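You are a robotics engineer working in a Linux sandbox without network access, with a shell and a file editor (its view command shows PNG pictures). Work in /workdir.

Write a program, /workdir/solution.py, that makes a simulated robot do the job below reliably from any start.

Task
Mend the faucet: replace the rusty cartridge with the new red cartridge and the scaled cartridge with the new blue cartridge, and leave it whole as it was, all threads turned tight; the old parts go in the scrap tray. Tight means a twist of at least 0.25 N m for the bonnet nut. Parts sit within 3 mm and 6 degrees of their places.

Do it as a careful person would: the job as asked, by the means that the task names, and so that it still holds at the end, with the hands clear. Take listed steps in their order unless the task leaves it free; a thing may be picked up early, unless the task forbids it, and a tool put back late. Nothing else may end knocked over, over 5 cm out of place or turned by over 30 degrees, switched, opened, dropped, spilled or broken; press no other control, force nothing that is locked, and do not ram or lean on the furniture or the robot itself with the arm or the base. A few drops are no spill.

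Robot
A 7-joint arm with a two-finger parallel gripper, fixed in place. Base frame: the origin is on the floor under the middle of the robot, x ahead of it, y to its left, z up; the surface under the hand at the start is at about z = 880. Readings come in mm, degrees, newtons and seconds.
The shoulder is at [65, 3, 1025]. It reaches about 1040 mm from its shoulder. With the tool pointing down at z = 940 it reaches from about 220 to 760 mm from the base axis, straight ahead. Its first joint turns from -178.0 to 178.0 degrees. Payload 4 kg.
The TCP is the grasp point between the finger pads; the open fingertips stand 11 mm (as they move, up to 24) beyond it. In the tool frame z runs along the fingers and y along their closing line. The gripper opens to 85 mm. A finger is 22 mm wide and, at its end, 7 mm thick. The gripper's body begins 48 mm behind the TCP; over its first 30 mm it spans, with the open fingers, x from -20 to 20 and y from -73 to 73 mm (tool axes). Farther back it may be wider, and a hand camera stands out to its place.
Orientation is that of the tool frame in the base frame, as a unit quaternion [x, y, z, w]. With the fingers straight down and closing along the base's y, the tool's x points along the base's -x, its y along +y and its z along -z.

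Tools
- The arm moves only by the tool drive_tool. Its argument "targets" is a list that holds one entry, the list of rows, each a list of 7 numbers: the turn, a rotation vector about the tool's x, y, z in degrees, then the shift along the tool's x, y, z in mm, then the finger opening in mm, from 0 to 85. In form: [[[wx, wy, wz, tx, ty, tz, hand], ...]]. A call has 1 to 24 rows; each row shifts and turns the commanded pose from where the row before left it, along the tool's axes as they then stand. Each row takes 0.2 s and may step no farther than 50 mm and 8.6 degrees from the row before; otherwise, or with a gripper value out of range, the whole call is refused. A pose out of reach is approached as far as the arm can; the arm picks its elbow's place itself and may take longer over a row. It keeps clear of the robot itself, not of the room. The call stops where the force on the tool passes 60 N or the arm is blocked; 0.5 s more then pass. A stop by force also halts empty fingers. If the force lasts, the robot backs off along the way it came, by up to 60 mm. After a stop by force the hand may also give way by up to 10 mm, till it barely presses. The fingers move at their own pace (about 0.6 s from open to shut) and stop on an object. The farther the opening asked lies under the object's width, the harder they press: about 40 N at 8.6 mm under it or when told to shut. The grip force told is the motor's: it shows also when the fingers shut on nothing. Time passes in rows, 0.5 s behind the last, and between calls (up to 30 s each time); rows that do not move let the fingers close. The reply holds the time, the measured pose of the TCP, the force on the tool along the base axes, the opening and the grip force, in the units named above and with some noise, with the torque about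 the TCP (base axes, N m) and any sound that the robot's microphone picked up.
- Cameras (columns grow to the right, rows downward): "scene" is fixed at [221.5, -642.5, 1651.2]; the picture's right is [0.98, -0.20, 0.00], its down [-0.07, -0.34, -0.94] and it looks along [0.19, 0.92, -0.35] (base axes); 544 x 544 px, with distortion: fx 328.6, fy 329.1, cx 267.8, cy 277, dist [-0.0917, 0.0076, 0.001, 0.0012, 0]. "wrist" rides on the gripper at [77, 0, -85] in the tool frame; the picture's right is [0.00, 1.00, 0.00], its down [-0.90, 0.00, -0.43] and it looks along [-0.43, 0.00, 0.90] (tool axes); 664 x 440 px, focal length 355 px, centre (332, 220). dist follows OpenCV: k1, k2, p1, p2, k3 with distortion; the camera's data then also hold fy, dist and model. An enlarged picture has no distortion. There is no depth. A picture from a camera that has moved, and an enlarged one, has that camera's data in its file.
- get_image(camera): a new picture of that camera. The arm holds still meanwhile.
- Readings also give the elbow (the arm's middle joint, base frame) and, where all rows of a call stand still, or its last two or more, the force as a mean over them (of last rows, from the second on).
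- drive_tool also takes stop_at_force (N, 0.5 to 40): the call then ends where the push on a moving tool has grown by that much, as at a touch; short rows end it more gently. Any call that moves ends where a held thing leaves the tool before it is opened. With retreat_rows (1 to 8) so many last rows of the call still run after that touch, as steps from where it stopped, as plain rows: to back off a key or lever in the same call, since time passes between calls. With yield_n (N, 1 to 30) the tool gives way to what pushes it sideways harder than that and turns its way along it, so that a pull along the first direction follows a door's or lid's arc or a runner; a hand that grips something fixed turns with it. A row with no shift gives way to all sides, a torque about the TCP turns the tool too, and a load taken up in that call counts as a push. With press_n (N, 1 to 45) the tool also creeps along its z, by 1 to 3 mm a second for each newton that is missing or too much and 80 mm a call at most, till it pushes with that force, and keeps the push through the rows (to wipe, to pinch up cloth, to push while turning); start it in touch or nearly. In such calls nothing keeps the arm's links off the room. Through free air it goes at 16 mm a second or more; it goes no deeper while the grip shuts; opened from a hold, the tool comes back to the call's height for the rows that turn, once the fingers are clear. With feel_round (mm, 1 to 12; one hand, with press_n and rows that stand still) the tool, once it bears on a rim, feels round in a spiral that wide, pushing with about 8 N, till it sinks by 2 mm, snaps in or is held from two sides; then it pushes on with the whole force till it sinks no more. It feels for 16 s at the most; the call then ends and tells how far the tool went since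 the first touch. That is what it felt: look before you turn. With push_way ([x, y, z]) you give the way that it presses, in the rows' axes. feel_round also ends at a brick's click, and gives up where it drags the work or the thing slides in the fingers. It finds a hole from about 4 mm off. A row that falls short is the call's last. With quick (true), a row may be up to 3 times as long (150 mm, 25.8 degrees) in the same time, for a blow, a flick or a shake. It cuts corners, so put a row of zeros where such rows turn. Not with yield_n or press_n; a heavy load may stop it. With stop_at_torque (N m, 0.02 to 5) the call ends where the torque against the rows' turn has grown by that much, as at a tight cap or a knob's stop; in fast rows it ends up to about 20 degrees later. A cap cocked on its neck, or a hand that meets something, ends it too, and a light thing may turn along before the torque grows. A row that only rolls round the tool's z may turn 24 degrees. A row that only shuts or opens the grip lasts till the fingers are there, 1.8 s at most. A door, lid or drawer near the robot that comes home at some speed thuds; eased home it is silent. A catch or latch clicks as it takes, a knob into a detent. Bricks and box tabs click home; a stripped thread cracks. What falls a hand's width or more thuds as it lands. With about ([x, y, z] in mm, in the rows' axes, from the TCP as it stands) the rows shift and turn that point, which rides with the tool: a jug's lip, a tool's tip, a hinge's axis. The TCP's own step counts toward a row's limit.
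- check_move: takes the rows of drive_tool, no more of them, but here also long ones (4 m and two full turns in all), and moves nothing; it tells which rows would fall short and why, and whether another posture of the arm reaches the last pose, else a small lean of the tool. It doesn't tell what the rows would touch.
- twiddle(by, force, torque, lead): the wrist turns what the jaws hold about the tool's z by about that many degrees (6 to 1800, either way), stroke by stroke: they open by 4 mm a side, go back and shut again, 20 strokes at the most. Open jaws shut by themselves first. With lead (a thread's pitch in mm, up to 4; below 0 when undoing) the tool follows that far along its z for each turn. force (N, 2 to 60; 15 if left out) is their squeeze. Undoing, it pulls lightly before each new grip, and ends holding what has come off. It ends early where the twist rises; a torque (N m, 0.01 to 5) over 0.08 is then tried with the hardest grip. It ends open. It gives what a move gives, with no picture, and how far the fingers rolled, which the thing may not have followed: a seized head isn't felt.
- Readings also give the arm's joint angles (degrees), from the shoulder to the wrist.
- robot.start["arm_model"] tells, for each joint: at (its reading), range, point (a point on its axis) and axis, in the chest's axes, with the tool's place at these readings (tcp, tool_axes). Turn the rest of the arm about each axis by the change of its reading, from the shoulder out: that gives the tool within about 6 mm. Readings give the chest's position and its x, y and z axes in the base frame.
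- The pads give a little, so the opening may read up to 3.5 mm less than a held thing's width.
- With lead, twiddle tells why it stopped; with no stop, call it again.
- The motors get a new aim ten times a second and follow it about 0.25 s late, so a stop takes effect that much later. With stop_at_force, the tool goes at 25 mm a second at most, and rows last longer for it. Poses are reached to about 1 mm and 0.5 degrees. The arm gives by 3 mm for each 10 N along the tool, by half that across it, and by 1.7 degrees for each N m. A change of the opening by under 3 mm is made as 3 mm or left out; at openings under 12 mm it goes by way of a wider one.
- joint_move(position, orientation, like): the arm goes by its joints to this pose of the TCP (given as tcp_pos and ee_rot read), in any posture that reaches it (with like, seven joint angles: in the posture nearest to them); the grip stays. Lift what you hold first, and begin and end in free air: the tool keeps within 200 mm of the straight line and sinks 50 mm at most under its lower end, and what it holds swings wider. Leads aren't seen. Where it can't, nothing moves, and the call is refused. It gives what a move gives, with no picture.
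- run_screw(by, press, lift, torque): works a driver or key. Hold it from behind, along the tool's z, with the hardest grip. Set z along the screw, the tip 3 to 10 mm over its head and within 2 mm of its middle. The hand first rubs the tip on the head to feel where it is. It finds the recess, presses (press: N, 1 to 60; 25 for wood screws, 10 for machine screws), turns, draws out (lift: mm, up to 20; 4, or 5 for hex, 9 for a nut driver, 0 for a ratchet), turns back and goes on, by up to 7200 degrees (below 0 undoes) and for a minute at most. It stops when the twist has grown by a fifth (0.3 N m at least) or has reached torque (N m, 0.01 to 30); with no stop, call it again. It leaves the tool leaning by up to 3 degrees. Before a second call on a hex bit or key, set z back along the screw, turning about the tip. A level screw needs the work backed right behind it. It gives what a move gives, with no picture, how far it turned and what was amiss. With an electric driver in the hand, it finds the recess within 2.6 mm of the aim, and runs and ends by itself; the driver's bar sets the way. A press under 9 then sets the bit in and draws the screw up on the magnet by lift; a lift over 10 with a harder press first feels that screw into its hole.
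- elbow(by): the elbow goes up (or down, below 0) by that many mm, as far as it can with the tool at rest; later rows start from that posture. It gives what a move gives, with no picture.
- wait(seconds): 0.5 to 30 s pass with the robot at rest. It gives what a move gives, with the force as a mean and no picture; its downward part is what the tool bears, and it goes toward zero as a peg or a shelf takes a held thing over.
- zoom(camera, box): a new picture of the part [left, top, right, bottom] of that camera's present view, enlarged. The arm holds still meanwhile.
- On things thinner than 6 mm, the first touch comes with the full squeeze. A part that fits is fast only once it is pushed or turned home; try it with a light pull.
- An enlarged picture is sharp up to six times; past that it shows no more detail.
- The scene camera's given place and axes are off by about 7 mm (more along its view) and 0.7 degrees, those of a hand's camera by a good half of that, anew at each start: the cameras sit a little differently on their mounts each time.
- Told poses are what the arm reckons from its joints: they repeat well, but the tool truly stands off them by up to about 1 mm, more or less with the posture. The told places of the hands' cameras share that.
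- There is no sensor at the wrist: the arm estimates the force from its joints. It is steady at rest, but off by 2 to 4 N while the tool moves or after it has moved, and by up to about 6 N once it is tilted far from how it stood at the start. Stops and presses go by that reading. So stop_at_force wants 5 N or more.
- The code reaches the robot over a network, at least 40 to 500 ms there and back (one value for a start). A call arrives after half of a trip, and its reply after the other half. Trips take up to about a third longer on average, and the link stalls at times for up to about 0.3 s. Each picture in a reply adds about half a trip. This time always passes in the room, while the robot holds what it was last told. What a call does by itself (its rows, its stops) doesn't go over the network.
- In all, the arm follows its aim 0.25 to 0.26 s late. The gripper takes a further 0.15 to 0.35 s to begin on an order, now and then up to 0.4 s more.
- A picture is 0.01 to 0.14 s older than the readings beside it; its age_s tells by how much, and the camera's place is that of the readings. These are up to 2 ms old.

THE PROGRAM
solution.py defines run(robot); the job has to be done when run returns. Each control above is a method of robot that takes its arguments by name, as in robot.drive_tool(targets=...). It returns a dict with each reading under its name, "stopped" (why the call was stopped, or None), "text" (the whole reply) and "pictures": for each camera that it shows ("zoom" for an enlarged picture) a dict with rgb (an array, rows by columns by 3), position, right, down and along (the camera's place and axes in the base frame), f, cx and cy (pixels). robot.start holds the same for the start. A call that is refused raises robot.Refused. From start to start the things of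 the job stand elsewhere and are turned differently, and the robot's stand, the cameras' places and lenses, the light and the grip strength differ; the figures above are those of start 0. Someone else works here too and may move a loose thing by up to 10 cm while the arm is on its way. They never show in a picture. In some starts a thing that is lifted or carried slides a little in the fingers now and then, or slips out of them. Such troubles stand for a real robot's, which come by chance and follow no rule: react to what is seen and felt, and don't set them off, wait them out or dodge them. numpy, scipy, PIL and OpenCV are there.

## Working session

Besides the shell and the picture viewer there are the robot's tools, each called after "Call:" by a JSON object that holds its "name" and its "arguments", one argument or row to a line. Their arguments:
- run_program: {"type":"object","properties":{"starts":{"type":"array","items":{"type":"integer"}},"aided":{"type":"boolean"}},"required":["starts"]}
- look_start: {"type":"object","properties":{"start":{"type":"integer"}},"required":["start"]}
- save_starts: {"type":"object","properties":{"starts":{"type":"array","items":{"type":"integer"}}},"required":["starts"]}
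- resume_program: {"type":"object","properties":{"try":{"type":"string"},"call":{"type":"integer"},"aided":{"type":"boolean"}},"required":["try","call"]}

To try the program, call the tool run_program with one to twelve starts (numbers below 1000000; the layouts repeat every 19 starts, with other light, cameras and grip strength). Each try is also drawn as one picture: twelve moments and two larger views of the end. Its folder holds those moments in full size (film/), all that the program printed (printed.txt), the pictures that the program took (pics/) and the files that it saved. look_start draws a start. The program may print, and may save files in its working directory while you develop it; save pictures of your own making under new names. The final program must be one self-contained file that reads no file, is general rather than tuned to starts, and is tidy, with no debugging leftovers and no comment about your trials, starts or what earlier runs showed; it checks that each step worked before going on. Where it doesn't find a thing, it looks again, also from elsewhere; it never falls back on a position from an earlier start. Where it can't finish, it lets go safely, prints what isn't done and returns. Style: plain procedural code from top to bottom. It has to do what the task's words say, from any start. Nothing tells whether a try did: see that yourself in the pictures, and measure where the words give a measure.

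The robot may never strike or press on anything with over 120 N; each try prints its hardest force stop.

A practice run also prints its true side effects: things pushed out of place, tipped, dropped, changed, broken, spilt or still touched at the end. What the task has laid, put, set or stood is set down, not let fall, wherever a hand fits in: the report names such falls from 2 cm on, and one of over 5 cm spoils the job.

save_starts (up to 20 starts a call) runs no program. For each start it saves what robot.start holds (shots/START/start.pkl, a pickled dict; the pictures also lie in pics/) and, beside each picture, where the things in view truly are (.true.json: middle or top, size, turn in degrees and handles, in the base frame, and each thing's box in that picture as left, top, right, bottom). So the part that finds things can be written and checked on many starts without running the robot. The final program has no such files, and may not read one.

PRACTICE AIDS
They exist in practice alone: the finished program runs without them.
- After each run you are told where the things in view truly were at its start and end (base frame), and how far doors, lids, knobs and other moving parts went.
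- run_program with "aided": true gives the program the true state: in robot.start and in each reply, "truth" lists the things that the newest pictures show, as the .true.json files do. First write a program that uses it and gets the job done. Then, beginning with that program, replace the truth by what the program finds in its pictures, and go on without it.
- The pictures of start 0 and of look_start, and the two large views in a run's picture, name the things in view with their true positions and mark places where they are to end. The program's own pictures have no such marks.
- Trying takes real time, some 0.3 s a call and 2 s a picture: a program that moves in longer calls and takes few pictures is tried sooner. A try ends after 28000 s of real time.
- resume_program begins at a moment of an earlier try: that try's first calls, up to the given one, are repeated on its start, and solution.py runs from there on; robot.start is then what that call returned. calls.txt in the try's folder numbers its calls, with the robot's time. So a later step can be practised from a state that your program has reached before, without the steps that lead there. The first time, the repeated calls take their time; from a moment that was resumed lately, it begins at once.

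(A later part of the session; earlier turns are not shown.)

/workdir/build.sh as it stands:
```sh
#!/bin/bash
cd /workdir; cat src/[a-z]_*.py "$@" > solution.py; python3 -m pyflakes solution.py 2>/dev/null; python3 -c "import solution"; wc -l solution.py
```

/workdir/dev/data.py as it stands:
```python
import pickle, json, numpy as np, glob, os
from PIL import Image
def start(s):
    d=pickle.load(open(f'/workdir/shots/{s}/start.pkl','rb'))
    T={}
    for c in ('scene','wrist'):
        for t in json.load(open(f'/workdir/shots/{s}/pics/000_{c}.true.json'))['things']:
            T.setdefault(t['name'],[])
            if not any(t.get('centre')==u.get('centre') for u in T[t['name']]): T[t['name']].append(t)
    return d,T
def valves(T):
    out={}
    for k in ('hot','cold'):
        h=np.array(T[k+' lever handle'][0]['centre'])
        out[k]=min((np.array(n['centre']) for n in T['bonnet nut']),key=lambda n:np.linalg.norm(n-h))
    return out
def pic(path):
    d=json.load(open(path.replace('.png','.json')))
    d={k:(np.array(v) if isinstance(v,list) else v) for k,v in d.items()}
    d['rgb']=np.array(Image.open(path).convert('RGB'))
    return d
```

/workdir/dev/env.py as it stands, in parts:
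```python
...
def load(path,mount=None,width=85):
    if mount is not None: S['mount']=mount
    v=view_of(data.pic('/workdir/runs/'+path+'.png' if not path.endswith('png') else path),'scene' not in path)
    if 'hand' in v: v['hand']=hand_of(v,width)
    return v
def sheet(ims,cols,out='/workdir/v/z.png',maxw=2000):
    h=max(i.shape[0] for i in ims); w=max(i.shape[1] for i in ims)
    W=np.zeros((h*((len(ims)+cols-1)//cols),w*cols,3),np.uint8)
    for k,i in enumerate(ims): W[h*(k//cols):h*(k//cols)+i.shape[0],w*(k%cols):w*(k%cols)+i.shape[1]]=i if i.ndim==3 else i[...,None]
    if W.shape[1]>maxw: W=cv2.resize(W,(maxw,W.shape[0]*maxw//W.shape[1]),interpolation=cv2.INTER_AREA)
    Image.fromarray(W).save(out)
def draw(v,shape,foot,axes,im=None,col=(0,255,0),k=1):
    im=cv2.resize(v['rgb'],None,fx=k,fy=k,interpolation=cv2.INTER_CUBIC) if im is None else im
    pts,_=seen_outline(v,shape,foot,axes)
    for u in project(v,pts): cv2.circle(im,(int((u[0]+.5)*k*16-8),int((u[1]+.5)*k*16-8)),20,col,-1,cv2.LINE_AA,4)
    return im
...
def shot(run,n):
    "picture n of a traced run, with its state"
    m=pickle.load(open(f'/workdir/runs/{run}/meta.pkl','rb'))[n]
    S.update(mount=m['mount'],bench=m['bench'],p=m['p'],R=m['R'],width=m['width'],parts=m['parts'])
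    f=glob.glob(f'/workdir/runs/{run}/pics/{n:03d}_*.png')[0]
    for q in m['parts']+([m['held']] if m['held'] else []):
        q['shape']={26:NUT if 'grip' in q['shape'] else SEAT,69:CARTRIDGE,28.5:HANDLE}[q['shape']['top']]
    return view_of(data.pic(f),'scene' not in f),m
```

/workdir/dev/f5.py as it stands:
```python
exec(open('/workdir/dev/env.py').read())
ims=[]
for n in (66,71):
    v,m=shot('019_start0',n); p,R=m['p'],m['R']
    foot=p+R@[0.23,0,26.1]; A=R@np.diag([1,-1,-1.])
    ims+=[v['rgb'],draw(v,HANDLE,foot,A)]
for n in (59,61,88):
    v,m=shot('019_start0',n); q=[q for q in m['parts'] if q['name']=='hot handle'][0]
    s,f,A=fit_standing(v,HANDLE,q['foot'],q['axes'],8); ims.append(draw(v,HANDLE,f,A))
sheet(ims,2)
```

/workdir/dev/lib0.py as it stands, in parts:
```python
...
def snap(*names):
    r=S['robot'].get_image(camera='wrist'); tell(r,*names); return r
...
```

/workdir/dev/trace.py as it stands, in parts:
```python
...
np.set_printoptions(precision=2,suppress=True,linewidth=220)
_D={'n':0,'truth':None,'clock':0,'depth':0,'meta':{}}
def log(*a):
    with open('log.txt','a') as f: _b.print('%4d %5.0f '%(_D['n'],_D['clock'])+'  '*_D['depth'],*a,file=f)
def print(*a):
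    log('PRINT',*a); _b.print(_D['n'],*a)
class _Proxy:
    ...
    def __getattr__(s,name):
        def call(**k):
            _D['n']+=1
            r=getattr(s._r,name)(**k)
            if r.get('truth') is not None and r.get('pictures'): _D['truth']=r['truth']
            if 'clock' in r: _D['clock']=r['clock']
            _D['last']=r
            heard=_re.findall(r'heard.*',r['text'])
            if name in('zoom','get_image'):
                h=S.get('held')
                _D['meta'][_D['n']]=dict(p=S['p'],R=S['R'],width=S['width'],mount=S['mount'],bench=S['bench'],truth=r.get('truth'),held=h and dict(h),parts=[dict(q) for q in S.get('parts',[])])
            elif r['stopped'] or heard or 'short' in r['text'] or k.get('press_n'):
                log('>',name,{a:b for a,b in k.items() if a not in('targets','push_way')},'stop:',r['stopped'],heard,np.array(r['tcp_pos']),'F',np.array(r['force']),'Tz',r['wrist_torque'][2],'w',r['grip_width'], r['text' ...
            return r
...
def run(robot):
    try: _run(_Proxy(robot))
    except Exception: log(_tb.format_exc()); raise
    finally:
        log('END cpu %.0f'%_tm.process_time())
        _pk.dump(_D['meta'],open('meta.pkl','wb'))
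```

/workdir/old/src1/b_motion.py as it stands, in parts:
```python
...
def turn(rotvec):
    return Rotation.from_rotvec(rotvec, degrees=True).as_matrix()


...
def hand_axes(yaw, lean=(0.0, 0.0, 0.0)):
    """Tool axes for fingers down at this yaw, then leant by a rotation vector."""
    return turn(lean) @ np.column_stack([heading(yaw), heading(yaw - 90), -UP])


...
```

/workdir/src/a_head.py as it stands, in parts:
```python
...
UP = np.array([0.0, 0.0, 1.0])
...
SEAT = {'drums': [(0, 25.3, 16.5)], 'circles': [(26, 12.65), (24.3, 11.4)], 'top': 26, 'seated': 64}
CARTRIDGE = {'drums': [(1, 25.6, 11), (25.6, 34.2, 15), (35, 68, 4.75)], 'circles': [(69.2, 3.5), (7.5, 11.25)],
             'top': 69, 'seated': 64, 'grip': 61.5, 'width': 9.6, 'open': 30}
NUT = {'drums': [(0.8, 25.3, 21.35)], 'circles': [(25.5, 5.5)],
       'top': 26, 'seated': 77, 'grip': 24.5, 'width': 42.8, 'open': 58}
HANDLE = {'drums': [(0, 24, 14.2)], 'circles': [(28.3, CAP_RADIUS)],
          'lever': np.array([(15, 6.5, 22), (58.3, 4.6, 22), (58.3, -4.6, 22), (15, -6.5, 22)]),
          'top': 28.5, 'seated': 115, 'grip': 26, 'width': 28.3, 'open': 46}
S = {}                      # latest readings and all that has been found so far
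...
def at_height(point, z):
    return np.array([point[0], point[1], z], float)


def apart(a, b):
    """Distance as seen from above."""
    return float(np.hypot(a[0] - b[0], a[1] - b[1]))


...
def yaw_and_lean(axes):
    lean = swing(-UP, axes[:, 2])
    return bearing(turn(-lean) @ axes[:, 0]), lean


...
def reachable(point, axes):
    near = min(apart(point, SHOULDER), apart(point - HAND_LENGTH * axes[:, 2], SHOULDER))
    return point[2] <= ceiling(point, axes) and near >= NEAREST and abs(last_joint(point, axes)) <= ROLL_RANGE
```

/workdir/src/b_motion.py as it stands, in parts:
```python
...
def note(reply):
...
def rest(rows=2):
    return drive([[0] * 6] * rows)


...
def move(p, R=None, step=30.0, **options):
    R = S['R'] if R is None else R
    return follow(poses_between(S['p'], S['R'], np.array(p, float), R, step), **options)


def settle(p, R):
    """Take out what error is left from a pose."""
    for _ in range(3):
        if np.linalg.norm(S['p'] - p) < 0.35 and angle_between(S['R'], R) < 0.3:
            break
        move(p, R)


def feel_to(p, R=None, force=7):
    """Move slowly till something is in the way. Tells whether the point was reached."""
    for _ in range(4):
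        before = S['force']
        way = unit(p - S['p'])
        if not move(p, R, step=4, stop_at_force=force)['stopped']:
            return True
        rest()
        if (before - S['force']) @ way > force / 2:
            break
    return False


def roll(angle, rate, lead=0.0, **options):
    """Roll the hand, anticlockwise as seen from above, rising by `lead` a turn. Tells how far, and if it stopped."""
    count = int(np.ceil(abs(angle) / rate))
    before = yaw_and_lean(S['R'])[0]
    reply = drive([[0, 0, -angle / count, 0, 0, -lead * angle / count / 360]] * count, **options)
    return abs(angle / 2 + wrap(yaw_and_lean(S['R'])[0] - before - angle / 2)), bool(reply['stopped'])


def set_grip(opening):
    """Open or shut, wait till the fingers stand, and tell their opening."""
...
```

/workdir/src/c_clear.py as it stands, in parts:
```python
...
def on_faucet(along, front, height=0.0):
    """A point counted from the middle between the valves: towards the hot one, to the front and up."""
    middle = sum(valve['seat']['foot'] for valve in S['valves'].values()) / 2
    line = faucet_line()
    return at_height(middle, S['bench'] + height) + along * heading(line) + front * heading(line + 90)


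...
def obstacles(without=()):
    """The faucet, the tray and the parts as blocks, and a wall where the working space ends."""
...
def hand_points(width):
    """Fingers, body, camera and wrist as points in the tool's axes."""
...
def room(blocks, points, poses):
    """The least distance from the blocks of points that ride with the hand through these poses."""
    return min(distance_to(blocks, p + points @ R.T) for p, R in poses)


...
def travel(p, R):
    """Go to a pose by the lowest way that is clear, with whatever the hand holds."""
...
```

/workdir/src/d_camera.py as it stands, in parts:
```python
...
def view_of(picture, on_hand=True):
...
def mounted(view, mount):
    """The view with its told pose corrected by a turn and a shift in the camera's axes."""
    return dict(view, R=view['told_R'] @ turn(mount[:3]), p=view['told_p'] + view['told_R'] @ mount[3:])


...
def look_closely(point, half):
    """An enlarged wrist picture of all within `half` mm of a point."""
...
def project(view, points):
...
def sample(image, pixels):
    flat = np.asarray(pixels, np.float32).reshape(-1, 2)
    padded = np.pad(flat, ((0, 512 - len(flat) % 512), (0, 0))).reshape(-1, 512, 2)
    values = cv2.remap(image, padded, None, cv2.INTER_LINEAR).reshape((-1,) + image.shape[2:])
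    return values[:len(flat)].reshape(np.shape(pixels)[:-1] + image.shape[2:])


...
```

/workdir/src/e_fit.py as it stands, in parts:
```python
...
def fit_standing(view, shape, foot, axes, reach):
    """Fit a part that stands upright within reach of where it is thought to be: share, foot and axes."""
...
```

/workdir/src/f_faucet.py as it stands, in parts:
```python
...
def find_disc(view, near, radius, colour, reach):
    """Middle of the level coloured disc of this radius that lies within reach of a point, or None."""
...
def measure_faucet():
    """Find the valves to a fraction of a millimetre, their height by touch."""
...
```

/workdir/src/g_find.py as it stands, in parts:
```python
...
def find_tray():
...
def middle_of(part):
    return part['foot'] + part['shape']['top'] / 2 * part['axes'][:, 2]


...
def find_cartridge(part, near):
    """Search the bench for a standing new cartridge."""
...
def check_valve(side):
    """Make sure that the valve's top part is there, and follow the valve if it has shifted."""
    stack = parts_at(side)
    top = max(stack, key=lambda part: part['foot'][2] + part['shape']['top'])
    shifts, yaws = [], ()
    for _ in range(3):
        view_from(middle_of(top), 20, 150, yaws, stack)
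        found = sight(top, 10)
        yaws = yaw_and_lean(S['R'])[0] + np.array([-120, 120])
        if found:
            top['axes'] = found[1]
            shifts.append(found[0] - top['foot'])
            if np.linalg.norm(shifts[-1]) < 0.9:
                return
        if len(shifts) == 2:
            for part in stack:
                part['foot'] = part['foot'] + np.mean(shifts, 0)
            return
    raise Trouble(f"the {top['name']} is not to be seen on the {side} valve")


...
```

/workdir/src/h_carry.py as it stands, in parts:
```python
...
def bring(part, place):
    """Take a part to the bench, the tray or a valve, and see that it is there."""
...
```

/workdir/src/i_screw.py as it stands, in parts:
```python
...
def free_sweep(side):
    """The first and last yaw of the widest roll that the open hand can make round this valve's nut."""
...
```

```bash
cd /workdir; ls runs/019_start0/pics | grep png | tr '\n' ' '; sed -n 1,12p runs/019_start0/calls.txt | cut -c1-150; tail -3 runs/019_start0/calls.txt | cut -c1-150; python3 -c "
import pickle; print(list(pickle.load(open('runs/019_start0/meta.pkl','rb'))))"
```

```text
000_scene.png 000_wrist.png 002_scene.png 003_wrist.png 006_wrist.png 007_wrist.png 009_wrist.png 013_wrist.png 015_wrist.png 018_wrist.png 020_wrist.png 023_wrist.png 025_wrist.png 028_wrist.png 033_wrist.png 035_wrist.png 038_wrist.png 056_scene.png 058_wrist.png 062_wrist.png 063_zoom.png 064_wrist.png 065_zoom.png 069_wrist.png 071_zoom.png 074_zoom.png 080_zoom.png 086_zoom.png 106_zoom.png 110_zoom.png 114_zoom.png 116_zoom.png 1 1.5 s drive_tool
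2 1.7 s get_image
3 2.0 s get_image
4 15.7 s joint_move
5 15.9 s get_image
6 16.2 s get_image
7 19.2 s drive_tool
8 19.4 s get_image
9 22.4 s drive_tool
10 23.2 s drive_tool
11 23.4 s get_image
12 25.8 s drive_tool
96 141.6 s drive_tool
97 141.7 s zoom
98 143.0 s drive_tool
[2, 3, 5, 6, 8, 11, 13, 15, 17, 19, 21, 23, 27, 29, 31, 46, 48, 51, 52, 53, 54, 57, 59, 61, 66, 71, 88, 92, 95, 97]
```

```bash
cd /workdir; python3 - <<'E'
s=open('dev/env.py').read()
s=s.replace("""    m=pickle.load(open(f'/workdir/runs/{run}/meta.pkl','rb'))[n]
""","""    M=pickle.load(open(f'/workdir/runs/{run}/meta.pkl','rb')); m=M[n]
""").replace("""    f=glob.glob(f'/workdir/runs/{run}/pics/{n:03d}_*.png')[0]
""","""    f=sorted(glob.glob(f'/workdir/runs/{run}/pics/*.png'),key=lambda f:int(os.path.basename(f).split('_')[0]))[-len(M):][list(M).index(n)]
""")
open('dev/env.py','w').write(s)
E
python3 dev/f5.py
```

```text
(no output)
```

View /workdir/v/z.png

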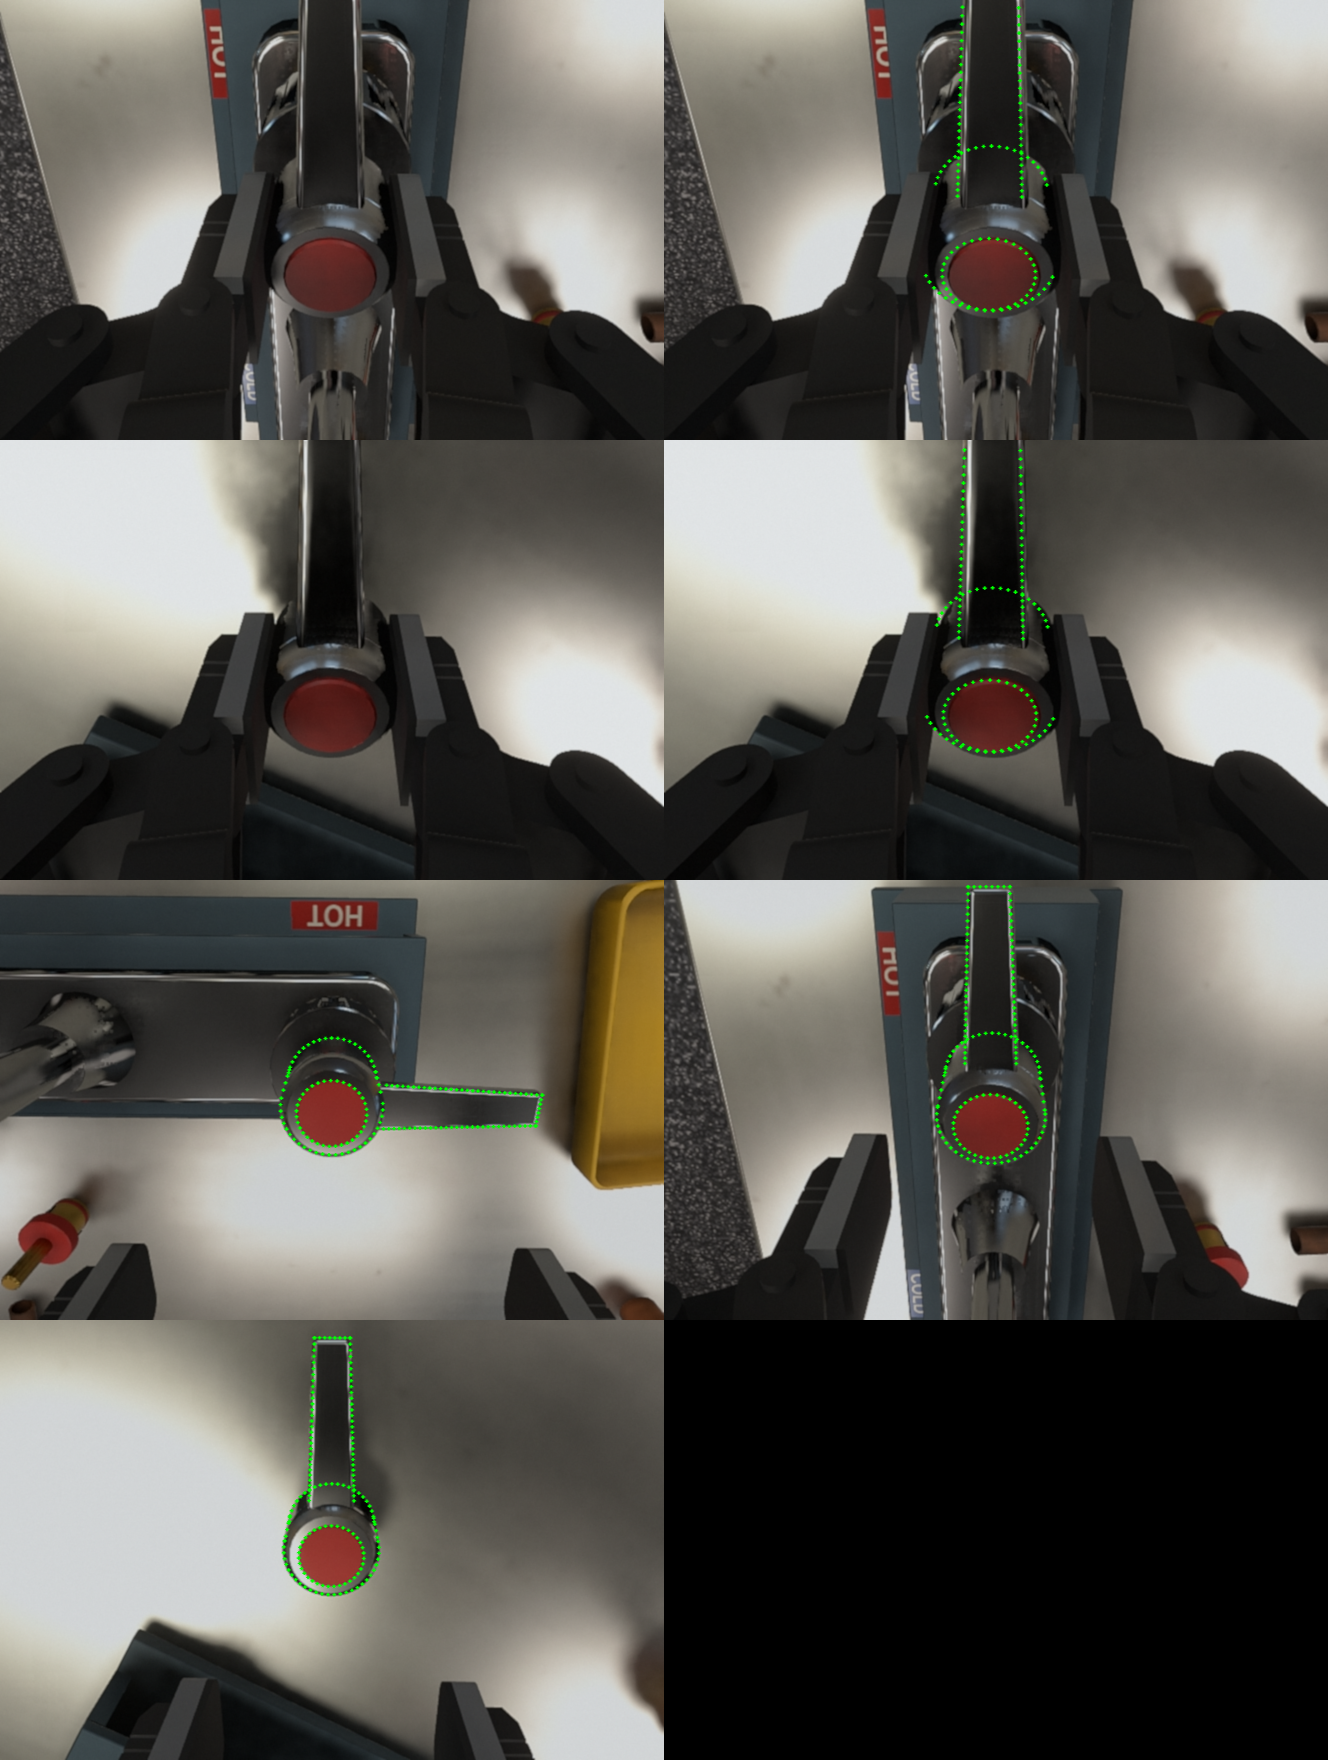

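```bash
cd /workdir; python3 - <<'E'
s=open('dev/trace.py').read()
s=s.replace("""            _D['n']+=1
""","""            if 'first_view' in S: _D['snap'][_D['n']]=_pk.dumps({k:(dict(v,rgb=None,edges=None) if k=='first_view' else v) for k,v in S.items() if k!='robot'})
            _D['n']+=1
""").replace("'meta':{}}","'meta':{},'snap':{}}")
s=s.replace("""        _pk.dump(_D['meta'],open('meta.pkl','wb'))""","""        _pk.dump(_D['meta'],open('meta.pkl','wb')); _pk.dump(_D['snap'],open('snap.pkl','wb'))
def restore(robot,run,n):
    S.update(_pk.loads(_pk.load(open(f'/workdir/runs/{run}/snap.pkl','rb'))[n])); S['robot']=robot; _D['n']=n
    S['first_view']['rgb']=np.zeros((440,664,3),np.uint8); S['first_view'].pop('edges')
    for q in S['parts']: q['shape']={26:NUT if 'grip' in q['shape'] else SEAT,69:CARTRIDGE,28.5:HANDLE}[q['shape']['top']]
""")
s=s.replace("'stop:',r['stopped'],","'stop:',(r['stopped'] or '')[:70],")
open('dev/trace.py','w').write(s)
s=open('src/b_motion.py').read()
a=s.index("def feel_to"); b=s.index("def roll(")
s=s[:a]+'''def feel_to(p, R=None, force=7):
    """Move slowly till something is in the way twice at the same place. Tells whether the point was reached."""
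    for attempt in range(6):
        before = S['p']
        if not move(p, R, step=4, stop_at_force=force)['stopped']:
            return True
        if attempt and np.linalg.norm(S['p'] - before) < 0.8:
            break
    return False


'''+s[b:]
open('src/b_motion.py','w').write(s)
s=open('src/g_find.py').read()
s=s.replace("""key=lambda part: part['foot'][2] + part['shape']['top'])
    shifts""","""key=lambda part: (part['shape']['seated'], part['shape']['top']))
    shifts""")
open('src/g_find.py','w').write(s)
E
cat > dev/x3.py <<'E'
def _run(robot):
    S.update(robot=robot, mount=np.zeros(6), bench=880.0, grip=85, held=None, tray=None)
    note(robot.start)
    S['first_view'] = view_of(robot.start['pictures']['wrist'])
    measure_faucet()
    find_tray()
    for valve in S['valves'].values():
        find_cartridge(valve['new'], on_faucet(-180, -40))
    for side in ('hot','cold'):
        V=S['valves'][side]
        bring(V['handle'],'bench')
        if side=='hot':
            h=V['handle']; m=middle_of(h)
            for yaw,lean in ((-90,35),(180-25,35),(-20,30)):
                R=hand_axes(yaw)@turn([0,-lean,0]); back=R@[np.sin(np.radians(40)),0,-np.cos(np.radians(40))]
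                p=m+260*back-R@np.array([77,0,-85.])
                log('side',yaw,p,reachable(p,R),room(obstacles(),hand_points(85),[(p,R)]),(p+hand_points(85)@R.T)[:,2].min())
        check_valve(side)
        c=V['nut']['foot']+NUT['grip']*UP; a,b=free_sweep(side)
        S['grip']=58
        travel(c+70*UP,hand_axes(a))
        for yaw in np.linspace(a,b,6):
            move(c+(S['p'][2]-c[2])*UP,hand_axes(yaw)); move(c,hand_axes(yaw)); settle(c,hand_axes(yaw)); rest(3); p0=S['p']; f0=S['force']
            set_grip(0); rest(3)
            log('GRIP yaw %.0f'%yaw,'before',(p0-c)@S['R'],'after',(S['p']-c)@S['R'],'dF',(S['force']-f0)@S['R'],'w',S['width'])
            look_closely(middle_of(V['nut']),36)
            set_grip(58)
        move(c+70*UP)
E
./build.sh dev/trace.py dev/x3.py
```

```text
1337 solution.py
```

Call:
{"name": "run_program", "arguments": {
  "starts": [0,2,18],
  "aided": true
}}

```text
start 0: the program ran to its end; ended at 345 s after 277 calls; force stops 0; side effects: none; picture: runs/020_start0/film.png
truly, at the start (base frame, mm): red cartridge middle [368.0, 52.0, 915.0], turned 35.0 degrees; blue cartridge middle [291.0, 80.0, 915.0], turned 96.0 degrees; bonnet nut middle [532.0, 175.0, 970.0], turned -180.0 degrees; hot lever handle middle [553.0, 175.0, 1009.0], turned -180.0 degrees; bonnet nut middle [328.0, 175.0, 970.0], turned -180.0 degrees; cold lever handle middle [307.0, 175.0, 1009.0], turned -180.0 degrees; faucet scrap top [717.0, 168.0, 884.0], turned -172.0 degrees; faucet stand middle [430.0, 190.0, 985.0], turned -180.0 degrees; copper pipe piece middle [377.0, -100.0, 887.0], turned 94.0 degrees; copper pipe piece middle [308.0, -120.0, 887.0], turned 83.0 degrees; tool battery middle [545.0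, -125.0, 910.0], turned -17.0 degrees
truly, at the end (base frame, mm): red cartridge middle [368.0, 52.0, 915.0], turned 35.0 degrees; blue cartridge middle [291.0, 80.0, 915.0], turned 96.0 degrees; bonnet nut middle [532.0, 175.0, 970.0], turned -180.0 degrees; hot lever handle middle [545.0, 38.0, 894.0], turned 136.0 degrees; bonnet nut middle [328.0, 175.0, 970.0], turned 179.0 degrees; cold lever handle middle [435.0, 59.0, 894.0], turned 134.0 degrees; rusty cartridge middle [532.0, 175.0, 979.0], turned -180.0 degrees; scaled cartridge middle [328.0, 175.0, 979.0], turned -180.0 degrees; faucet scrap top [717.0, 168.0, 884.0], turned -172.0 degrees; faucet stand middle [430.0, 190.0, 985.0], turned -180.0 degrees; copper pipe piece middle [377.0, -100.0, 887.0], turned 94.0 degrees; copper pipe piece middle [308.0, -120.0, 887.0], turned 83.0 degrees; tool battery middle [545.0, -125.0, 910.0], turned -17.0 degrees; scrap tray middle [717.0, 168.0, 895.0], turned -172.0 degrees

start 2: the program ran to its end; ended at 321 s after 268 calls; force stops 0; side effects: none; picture: runs/020_start2/film.png
truly, at the start (base frame, mm): red cartridge middle [385.0, 50.0, 915.0], turned -107.0 degrees; blue cartridge middle [270.0, -53.0, 915.0], turned -120.0 degrees; bonnet nut middle [570.0, -181.0, 970.0], turned 135.0 degrees; hot lever handle middle [586.0, -197.0, 1009.0], turned 135.0 degrees; bonnet nut middle [427.0, -38.0, 970.0], turned 135.0 degrees; cold lever handle middle [411.0, -22.0, 1009.0], turned 135.0 degrees; faucet scrap top [665.0, -318.0, 884.0], turned 149.0 degrees; faucet stand middle [509.0, -99.0, 985.0], turned 135.0 degrees; copper pipe piece middle [266.0, -267.0, 887.0], turned 49.0 degrees; copper pipe piece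 middle [203.0, -232.0, 887.0], turned 38.0 degrees
truly, at the end (base frame, mm): red cartridge middle [385.0, 50.0, 915.0], turned -107.0 degrees; blue cartridge middle [270.0, -53.0, 915.0], turned -120.0 degrees; bonnet nut middle [570.0, -182.0, 970.0], turned 135.0 degrees; hot lever handle middle [479.0, -286.0, 894.0], turned 75.0 degrees; bonnet nut middle [427.0, -38.0, 970.0], turned 133.0 degrees; cold lever handle middle [326.0, -111.0, 894.0], turned 119.0 degrees; scaled cartridge middle [427.0, -38.0, 979.0], turned 135.0 degrees; faucet scrap top [665.0, -318.0, 884.0], turned 149.0 degrees; faucet stand middle [509.0, -99.0, 985.0], turned 135.0 degrees; copper pipe piece middle [266.0, -267.0, 887.0], turned 49.0 degrees; copper pipe piece middle [203.0, -232.0, 887.0], turned 38.0 degrees; tool battery middle [368.0, -403.0, 910.0], turned -62.0 degrees; scrap tray middle [665.0, -318.0, 895.0], turned 149.0 degrees

start 18: the program ran to its end; ended at 335 s after 268 calls; force stops 0; side effects: none; picture: runs/020_start18/film.png
truly, at the start (base frame, mm): red cartridge middle [497.0, 446.0, 915.0], turned -26.0 degrees; blue cartridge middle [506.0, 204.0, 915.0], turned -36.0 degrees; bonnet nut middle [582.0, 325.0, 970.0], turned -180.0 degrees; hot lever handle middle [603.0, 325.0, 1009.0], turned -180.0 degrees; bonnet nut middle [378.0, 325.0, 970.0], turned -180.0 degrees; cold lever handle middle [357.0, 325.0, 1009.0], turned -180.0 degrees; faucet scrap top [733.0, 319.0, 884.0], turned 153.0 degrees
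truly, at the end (base frame, mm): red cartridge middle [497.0, 446.0, 915.0], turned -26.0 degrees; blue cartridge middle [506.0, 204.0, 915.0], turned -36.0 degrees; bonnet nut middle [582.0, 325.0, 970.0], turned -180.0 degrees; hot lever handle middle [606.0, 189.0, 894.0], turned 136.0 degrees; bonnet nut middle [378.0, 325.0, 970.0], turned -180.0 degrees; cold lever handle middle [392.0, 217.0, 894.0], turned 45.0 degrees; rusty cartridge middle [582.0, 325.0, 979.0], turned 180.0 degrees; scaled cartridge middle [378.0, 325.0, 979.0], turned 180.0 degrees; faucet scrap top [733.0, 319.0, 884.0], turned 153.0 degrees; faucet stand middle [480.0, 340.0, 985.0], turned 180.0 degrees; copper pipe piece middle [427.0, 50.0, 887.0], turned 94.0 degrees; copper pipe piece middle [358.0, 30.0, 887.0], turned 83.0 degrees; drain drawer middle [604.0, 326.0, 761.0], slid to 0.0 (shut 0.0, open 344.0); scrap tray middle [733.0, 319.0, 895.0], turned 153.0 degrees; tool battery middle [595.0, 25.0, 910.0], turned -17.0 degrees
truly, parts that move: drain drawer slides from 0 (shut) to 344 (open) mm: 0 at the start, 0 to 0 on the way, 0 at the end; tape drawer slides from 0 (shut) to 344 (open) mm: 0 at the start, 0 to 0 on the way, 0 at the end
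```

```bash
cd /workdir; for s in 0 2 18; do grep -E "GRIP|side|fit_mount|sweep|PRINT|!!|sight.*nut" runs/020_start$s/log.txt | cut -c1-200; done; grep -h travel runs/020_start*/log.txt | awk '{print $NF}' | tr '\n' ' '
```

```text
  35    60    fit_mount [15] -> 0.46 mount [-0.17 -0.17 -0.67  0.25 -0.92 -0.74] bench 880.00 [ 530.61  174.05 1023.5 ] [ 327.38  173.83 1023.5 ] 
  43    71    fit_mount [15] -> 0.46 mount [-0.17 -0.17 -0.67  0.25 -0.79 -1.01] bench 880.30 [ 530.61  174.05 1023.8 ] [ 327.38  173.83 1023.8 ] 
  86   123  side -90 [528.74 -86.25 936.38] True 85.84717559814453 921.0604002740813
  86   123  side 155 [402.48 111.94 936.38] True -12.62091064453125 921.0604002740813
  86   123  side -20 [655.73   6.84 948.36] False -32.648529052734375 933.3367985013678
  90   128    sight hot bonnet nut 10 -> ([530.71 174.31 957.3 ] ax0.1/0.0) T[532.0, 175.0, 970.0] yaw180.0 tilt0 z[957.0, 983.0] 
  90   128  free_sweep hot -> (-129.70 135.30)  
 101   143  GRIP yaw -130 before [-0.14 -0.4   0.1 ] after [-0.2   0.31 -0.1 ] dF [-1.07  2.46 -0.08] w 42.4
 113   157  GRIP yaw -77 before [ 0.19 -0.15  0.5 ] after [ 0.31 -1.05  0.4 ] dF [ 0.62 -1.29  0.6 ] w 41.5
 125   170  GRIP yaw -24 before [-0.35 -0.01  0.9 ] after [-0.56 -1.01  0.3 ] dF [ 0.24 -2.72  0.5 ] w 42.8
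 137   184  GRIP yaw 29 before [-0.28 -0.33 -0.4 ] after [-0.19 -0.5  -0.4 ] dF [-3.42 -1.46 -0.2 ] w 42.8
 149   198  GRIP yaw 82 before [ 0.08  0.18 -0.3 ] after [ 0.1   0.38 -0.4 ] dF [ 0.84  1.   -0.2 ] w 42.4
 161   211  GRIP yaw 135 before [-0.03 -0.18 -0.2 ] after [ 0.18  0.88 -0.4 ] dF [ 1.26  3.69 -2.39] w 41.5
 203   262    sight cold bonnet nut 10 -> ([327.56 173.69 957.3 ] ax-179.9/0.0) T[328.0, 175.0, 970.0] yaw-180.0 tilt0 z[957.0, 983.0] 
 203   262  free_sweep cold -> (43.03 183.03)  
 214   277  GRIP yaw 43 before [ 0.25 -0.68 -0.3 ] after [ 0.26 -0.4  -0.4 ] dF [ 0.43  0.27 -0.1 ] w 42.0
 225   289  GRIP yaw 71 before [-0.24 -0.   -0.  ] after [-0.24 -0.   -0.1 ] dF [-0.25 -0.12 -0.8 ] w 42.0
 237   302  GRIP yaw 99 before [ 0.74  0.94 -0.3 ] after [-0.12  0.61  0.1 ] dF [-0.15  0.99 -1.3 ] w 42.4
 249   315  GRIP yaw 127 before [ 0.87 -0.2  -0.1 ] after [ 0.62  0.62 -0.4 ] dF [ 3.02  1.18 -4.59] w 42.4
 261   328  GRIP yaw 155 before [ 0.67  0.54 -0.4 ] after [-0.37  0.91 -0.5 ] dF [ 0.33 -0.48 -0.3 ] w 42.8
 273   341  GRIP yaw 183 before [-0.69 -0.47  0.4 ] after [-0.75  0.53  0.11] dF [ 0.1   3.62 -1.99] w 42.8
  32    56    fit_mount [15] -> 0.54 mount [ 0.08  0.23  0.25  0.6  -1.19 -6.58] bench 880.00 [ 570.74 -180.48 1023.5 ] [ 427.13  -37.12 1023.5 ] 
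  40    66    fit_mount [15] -> 0.54 mount [ 0.08  0.23  0.25  0.6  -1.19 -6.58] bench 880.00 [ 570.74 -180.48 1023.5 ] [ 427.13  -37.12 1023.5 ] 
  85   114  side -90 [ 485.34 -403.27  936.08] False 6.27288818359375 920.7604002740813
  85   114  side 155 [ 359.08 -205.08  936.08] False 52.48703384399414 920.7604002740813
  85   114  side -20 [ 612.33 -310.18  948.06] False -27.73394775390625 933.0367985013678
  87   117    sight hot bonnet nut 10 -> ([ 570.67 -181.54  957.  ] ax-45.0/0.0) T[570.0, -181.0, 970.0] yaw135.0 tilt0 z[957.0, 983.0] 
  91   123    sight hot bonnet nut 10 -> ([ 570.43 -180.3   957.  ] ax-45.0/0.0) T[570.0, -181.0, 970.0] yaw135.0 tilt0 z[957.0, 983.0] 
  91   123  free_sweep hot -> (-169.46 90.54)  
 103   139  GRIP yaw -169 before [ 0.61 -0.31  0.  ] after [ 0.57 -0.62 -0.1 ] dF [ 0.1   0.53 -1.8 ] w 42.8
 115   151  GRIP yaw -117 before [ 0.3  -0.33 -0.5 ] after [-0.01 -0.06 -0.7 ] dF [-0.3   0.94  0.3 ] w 42.0
 127   164  GRIP yaw -65 before [-0.06 -0.31  0.6 ] after [-0.02  0.58  0.1 ] dF [-0.39  2.57 -0.4 ] w 42.4
 137   175  GRIP yaw -13 before [-0.28 -0.12 -0.1 ] after [-0.57  0.78 -0.3 ] dF [-0.85  2.88 -0.1 ] w 42.8
 149   188  GRIP yaw 39 before [ 0.21 -0.32 -0.4 ] after [ 0.    0.41 -0.6 ] dF [-0.13 -0.48 -2.5 ] w 42.8
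 158   199  GRIP yaw 91 before [0.18 0.16 0.  ] after [ 0.18 -0.24 -0.1 ] dF [-0.01  1.7  -0.7 ] w 41.6
 199   244    sight cold bonnet nut 10 -> ([427.34 -37.45 957.  ] ax135.0/0.0) T[427.0, -38.0, 970.0] yaw135.0 tilt0 z[957.0, 983.0] 
 199   244  free_sweep cold -> (-0.77 144.23)  
 209   259  GRIP yaw -1 before [-0.14 -0.32 -0.4 ] after [-0.13  0.08 -0.7 ] dF [-0.36  3.01 -1.39] w 41.6
 221   272  GRIP yaw 28 before [ 0.2  -0.03  0.2 ] after [ 0.1   0.37 -0.3 ] dF [-0.14  0.04  0.1 ] w 41.6
 231   282  GRIP yaw 57 before [ 0.05  0.04 -0.2 ] after [ 0.08 -0.09 -0.3 ] dF [ 0.01  0.94 -0.1 ] w 42.0
 240   292  GRIP yaw 86 before [0.03 0.06 0.  ] after [ 0.29 -0.45 -0.1 ] dF [0.08 1.3  0.5 ] w 42.0
 252   304  GRIP yaw 115 before [-0.59  0.13  0.5 ] after [-0.6  -0.54  0.3 ] dF [ 1.39 -5.32 -1.57] w 42.0
 264   317  GRIP yaw 144 before [ 0.25 -0.4  -0.6 ] after [ 0.04 -0.86 -0.6 ] dF [-0.16  0.12 -0.2 ] w 42.0
  34    58    fit_mount [15] -> 0.65 mount [ 0.06  0.25 -0.01 -0.73 -2.62 -3.95] bench 880.00 [ 580.68  324.69 1023.5 ] [ 377.56  324.23 1023.5 ] 
  42    70    fit_mount [15] -> 0.64 mount [ 0.06  0.25 -0.01 -0.73 -2.45 -4.3 ] bench 880.40 [ 580.68  324.69 1023.9 ] [ 377.56  324.23 1023.9 ] 
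  87   122  side -90 [588.9   64.4  936.48] True 86.2680435180664 921.1604002740814
  87   122  side 155 [462.65 262.59 936.48] True -13.16986083984375 921.1604002740814
  87   122  side -20 [715.89 157.49 948.46] False -42.4864501953125 933.4367985013679
  91   126    sight hot bonnet nut 10 -> ([580.48 324.5  957.4 ] ax0.1/0.0) T[582.0, 325.0, 970.0] yaw180.0 tilt0 z[957.0, 983.0] 
  91   126  free_sweep hot -> (-118.05 136.95)  
 101   140  GRIP yaw -118 before [-0.03 -0.24 -0.5 ] after [ 0.05 -0.73 -0.7 ] dF [0.5 0.3 0.1] w 42.8
 113   154  GRIP yaw -67 before [-0.19 -0.1  -0.2 ] after [-0.86 -0.83 -0.59] dF [-0.27 -5.77 -1.68] w 42.8
 125   168  GRIP yaw -16 before [-0.94 -0.47  0.  ] after [-0.94 -0.47  0.  ] dF [-1.01  0.49 -1.6 ] w 41.5
 134   179  GRIP yaw 35 before [0.08 0.28 0.1 ] after [-0.48  0.39 -0.4 ] dF [-2.46  2.69 -2.09] w 42.8
 146   193  GRIP yaw 86 before [ 0.8  -0.13  0.6 ] after [0.66 0.78 0.2 ] dF [0.82 3.34 1.62] w 42.8
 158   208  GRIP yaw 137 before [-0.05 -0.9   0.19] after [-0.03  0.73 -0.39] dF [0.14 2.46 3.02] w 41.5
 196   254    sight cold bonnet nut 10 -> ([377.23 323.91 957.4 ] ax-179.9/0.0) T[378.0, 325.0, 970.0] yaw180.0 tilt0 z[957.0, 983.0] 
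 196   254  free_sweep cold -> (45.60 195.60)  
 204   265  GRIP yaw 46 before [ 0.15  0.05 -0.  ] after [ 0.29  0.19 -0.8 ] dF [-1.98 -0.02 -1.8 ] w 41.5
 216   277  GRIP yaw 76 before [-0.04 -0.05 -0.4 ] after [ 0.06  0.75 -0.4 ] dF [-3.57  1.34 -5.41] w 41.5
 228   290  GRIP yaw 106 before [ 0.91 -0.02 -0.3 ] after [ 0.86  0.91 -0.59] dF [ 2.32  3.25 -1.58] w 41.5
 240   304  GRIP yaw 136 before [-0.47 -0.14 -0.3 ] after [-0.33  1.14 -0.6 ] dF [0.88 4.74 0.03] w 41.5
 252   318  GRIP yaw 166 before [ 0.27  0.01 -0.3 ] after [ 0.29  0.93 -0.5 ] dF [ 0.82  5.26 -0.5 ] w 41.5
 264   331  GRIP yaw 196 before [-0.07  0.47 -0.5 ] after [ 0.44  0.51 -0.7 ] dF [-0.4   0.31  1.1 ] w 41.5
1 -1 -4 -1 -0 -0 -1 -1 -1 -5 3 12 14 -10 -10 12 14 24 37 37 34 30 38 3 1 1 12 14 10 2 1 1 -4 -8 -16 -7 1 0 -9 -18 -11 -5 1 3 0 0 -6 -6 -2 -0 -0 -0 -1 3 -12 -13 -23 -13 -13 -8 -12 -10 3 -1 -4 -5 -2 0 -1 -2 -4 -6 3 13 15 -3 -4 7 8 1 8 8 7 5 16 27 3 1 0 2 2 2 1 2 
```

```bash
cd /workdir; cat > dev/f6.py <<'E'
exec(open('/workdir/dev/env.py').read())
import re
ims=[]
for s in (0,2,18):
    run=f'020_start{s}'
    for l in open(f'/workdir/runs/{run}/log.txt'):
        if 'GRIP' in l:
            n=int(l.split()[0])+1; v,m=shot(run,n)
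            q=min([q for q in m['parts'] if 'nut' in q['name']],key=lambda q:apart(q['foot'],m['p']))
            sh,f,A=fit_standing(v,NUT,q['foot'],np.eye(3),3)
            print(s,q['name'][:4],'%.0f'%yaw_and_lean(m['R'])[0],'%.2f'%sh,(f-q['foot'])[:2],'tool',((f-m['p'])@m['R'])[:2],'lean',yaw_and_lean(m['R'])[1][:2])
            if len(ims)<2: ims.append(draw(v,NUT,f,A))
    M=pickle.load(open(f'/workdir/runs/{run}/meta.pkl','rb'))
    last=max(k for k in M if k<60); mount=M[last]['mount']; B=M[last]['bench']; P={q['name']:q['foot'] for q in M[last]['parts']}
    for n in [k for k in M if 4<k<36]:
        v,m=shot(run,n)
        if 'hand' not in v: continue
        v=mounted(v,mount); o=''
        for name,c in (('hot valve','red'),('cold valve','blue')):
            cap=at_height(P[name],B+143.5); d=find_disc(v,cap,9.5,c,10)
            o+='  %s %s'%(c,None if d is None else (d-cap)[:2])
        print('   ',n,m['p'].round(),'%.0f'%yaw_and_lean(m['R'])[0],o)
sheet(ims,2)
E
python3 dev/f6.py
```

```text
0 hot  -130 0.58 [0.88 0.93] tool [-0.95 -0.54] lean [0.46 0.09]
0 hot  -76 0.62 [0.1  1.28] tool [-1.43  0.7 ] lean [ 0.25 -0.05]
0 hot  -23 0.57 [-1.    0.66] tool [-0.72  0.82] lean [-0.05 -0.22]
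0 hot  29 0.65 [-0.95 -0.24] tool [-0.74  0.15] lean [-0.22 -0.06]
0 hot  83 0.59 [ 0.07 -0.68] tool [-0.91 -0.22] lean [ 0.32 -0.02]
0 hot  135 0.47 [ 0.25 -0.73] tool [-0.85 -1.28] lean [ 0.06 -0.15]
0 cold 43 0.58 [-0.46 -0.75] tool [-1.05  0.5 ] lean [-0.32 -0.13]
0 cold 71 0.62 [-0.01 -0.39] tool [-0.18  0.03] lean [ 0.04 -0.25]
0 cold 99 0.62 [ 0.23 -1.09] tool [-0.95 -0.51] lean [-0.09  0.07]
0 cold 127 0.53 [ 0.54 -0.55] tool [-1.43 -0.61] lean [ 0.21 -0.1 ]
0 cold 155 0.51 [ 0.79 -0.44] tool [-0.47 -0.94] lean [-0.14 -0.09]
0 cold -177 0.56 [0.94 0.05] tool [-0.09 -0.63] lean [ 0.24 -0.22]
    5 [ 403.  158. 1200.] -90   red [-0.27 -0.34]  blue [-0.46  0.01]
    7 [ 403.  158. 1200.] -91   red [ 0.04 -0.33]  blue [-0.22  0.03]
    9 [ 403.  158. 1200.] -1   red None  blue [-0.17 -0.51]
    12 [ 403.  159. 1200.] 89   red [-0.08 -0.11]  blue [-0.17 -0.  ]
    14 [ 326.  174. 1129.] 154   red [-0.1  -0.03]  blue [ 0.1  -0.13]
    16 [ 326.  174. 1129.] 33   red None  blue [-0.04  0.1 ]
    18 [ 326.  174. 1129.] -87   red None  blue [-0.04 -0.02]
    21 [ 327.  174. 1055.] -87   red None  blue [-0.04 -0.03]
    24 [ 325.  174. 1056.] 33   red None  blue [0.1  0.09]
    26 [ 326.  176. 1055.] 154   red None  blue [0.15 0.06]
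    30 [ 528.  172. 1055.] 140   red [-0.09 -0.07]  blue None
    33 [ 528.  172. 1055.] 21   red [0.06 0.04]  blue None
    35 [ 530.  172. 1056.] -100   red [0.07 0.16]  blue None
2 hot  -169 0.65 [ 0.87 -0.19] tool [-1.4   0.32] lean [-0.11 -0.01]
2 hot  -117 0.70 [ 0.53 -0.03] tool [-0.32 -0.43] lean [-0.22  0.14]
2 hot  -66 0.60 [0.05 0.3 ] tool [-0.26 -0.8 ] lean [-0.1   0.06]
2 hot  -14 0.67 [-0.42  0.24] tool [ 0.06 -0.9 ] lean [-0.01 -0.11]
2 hot  39 0.64 [-0.67 -0.81] tool [-1.03 -0.2 ] lean [ 0. -0.]
2 hot  90 0.61 [-0.1  -0.97] tool [-1.22  0.13] lean [0.16 0.  ]
2 cold -1 0.62 [-0.7   0.07] tool [-0.72 -0.24] lean [-0.23 -0.34]
2 cold 28 0.65 [-0.78  0.01] tool [-0.69 -0.72] lean [-0.06  0.22]
2 cold 57 0.66 [-0.4  -0.23] tool [-0.49 -0.12] lean [ 0. -0.]
2 cold 86 0.58 [-0.16 -0.58] tool [-0.85  0.3 ] lean [-0.08 -0.08]
2 cold 115 0.55 [ 0.33 -0.41] tool [0.13 0.81] lean [-0.23  0.28]
2 cold 144 0.63 [ 0.2  -0.28] tool [-0.41  0.77] lean [0.03 0.11]
    5 [ 476.  -68. 1200.] -135   red [0.19 0.33]  blue [0.16 0.32]
    7 [ 476.  -68. 1200.] -135   red [-0.05 -0.16]  blue [-0.18 -0.08]
    9 [ 476.  -68. 1200.] -44   red None  blue [ 0.17 -0.07]
    11 [ 476.  -69. 1200.] 45   red [-0.17 -0.03]  blue [-0.   -0.03]
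    13 [ 431.  -36. 1129.] 114   red [0.12 0.17]  blue [ 0.16 -0.06]
    15 [ 431.  -37. 1129.] -6   red None  blue [-0.09 -0.04]
    17 [ 431.  -37. 1129.] -125   red None  blue [0.23 0.11]
    20 [ 432.  -37. 1056.] -126   red None  blue [-0.1   0.15]
    22 [ 432.  -37. 1056.] -6   red None  blue [ 0.11 -0.2 ]
    24 [ 431.  -36. 1056.] 114   red None  blue [-0.18  0.01]
    28 [ 573. -178. 1055.] 101   red [-0.07 -0.15]  blue None
    30 [ 573. -178. 1055.] -19   red [0.15 0.12]  blue None
    32 [ 573. -177. 1056.] -139   red [-0.06  0.03]  blue None
18 hot  -118 0.67 [0.39 0.21] tool [-0.35  0.47] lean [ 0.16 -0.04]
18 hot  -67 0.69 [-0.15  0.1 ] tool [0.87 0.99] lean [0.41 0.  ]
18 hot  -16 0.60 [-0.65 -0.04] tool [0.38 0.73] lean [0.13 0.1 ]
18 hot  35 0.71 [-0.46 -0.63] tool [-0.27 -0.24] lean [-0.18 -0.18]
18 hot  86 0.65 [ 0.05 -0.8 ] tool [-1.46 -0.82] lean [-0.01 -0.32]
18 hot  137 0.65 [ 0.2  -0.84] tool [-0.65 -1.38] lean [ 0.23 -0.34]
18 cold 46 0.58 [-0.02 -0.46] tool [-0.61  0.07] lean [-0.11 -0.04]
18 cold 76 0.65 [ 0.07 -0.65] tool [-0.75 -0.58] lean [ 0.14 -0.18]
18 cold 106 0.65 [ 0.43 -0.6 ] tool [-1.64 -0.77] lean [ 0.27 -0.21]
18 cold 135 0.58 [-0.   -0.12] tool [ 0.04 -1.35] lean [0.55 0.14]
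18 cold 166 0.67 [ 0.49 -0.38] tool [-0.72 -1.19] lean [-0.04 -0.34]
18 cold -164 0.65 [0.32 0.21] tool [-0.77 -0.24] lean [-0.32 -0.16]
    5 [ 437.  331. 1200.] -90   red [ 0.   -0.03]  blue [-0.2   0.14]
    6 [ 437.  331. 1200.] -90   red [ 0.06 -0.05]  blue [-0.1   0.11]
    8 [ 437.  331. 1200.] 0   red None  blue [-0.15 -0.44]
    10 [ 437.  330. 1201.] 90   red [-0.22 -0.11]  blue [-0.31  0.03]
    13 [ 379.  328. 1128.] 166   red [-0.13  0.07]  blue [0.02 0.11]
    15 [ 379.  328. 1128.] 46   red None  blue [ 0.25 -0.08]
    17 [ 379.  328. 1129.] -74   red None  blue [ 0.08 -0.05]
    20 [ 378.  328. 1056.] -74   red None  blue [ 0.03 -0.09]
    22 [ 378.  328. 1056.] 46   red None  blue [ 0.02 -0.02]
    24 [ 378.  329. 1056.] 166   red None  blue [-0.03  0.2 ]
    28 [ 579.  328. 1056.] 152   red [-0.05 -0.11]  blue None
    31 [ 580.  328. 1056.] 33   red [-0.03 -0.03]  blue None
    34 [ 580.  328. 1055.] -88   red [0.18 0.16]  blue None
```

```bash
cd /workdir; cat > dev/f7.py <<'E'
exec(open('/workdir/dev/env.py').read())
ims=[]
for n in (126,162):
    v,m=shot('020_start0',n); p,R=m['p'],m['R']
    print((v['told_p']-p)@R, v['c'],v['f'])
    # resample on the tool plane x=11 (front of the pads), to see pads' places
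    y=np.arange(-45,45,0.1); z=np.arange(-50,30,0.1)
    G=p+(np.stack(np.broadcast_arrays(11.0,y[None,:],z[:,None]),-1))@R.T
    im=(255*(sample(v['rgb'],project(v,G))/255.)**0.5).astype(np.uint8)
    for k in (-30,-21.4,0,21.4,30): im[::4,int((k+45)*10)]=(0,255,0)
    ims.append(im)
sheet(ims,2)
for n in (21,24,26): v,m=shot('020_start0',n); print((v['told_p']-m['p'])@m['R'])
E
python3 dev/f7.py
```

```text
[ 76.61   0.81 -85.1 ] [326.3  47.8] [739.6 739.6]
[ 76.49  -1.1  -85.19] [337.8  46.1] [746.6 746.6]
[ 77.32   0.43 -85.11]
[ 76.46   0.52 -85.23]
[ 76.54  -0.79 -85.15]
```

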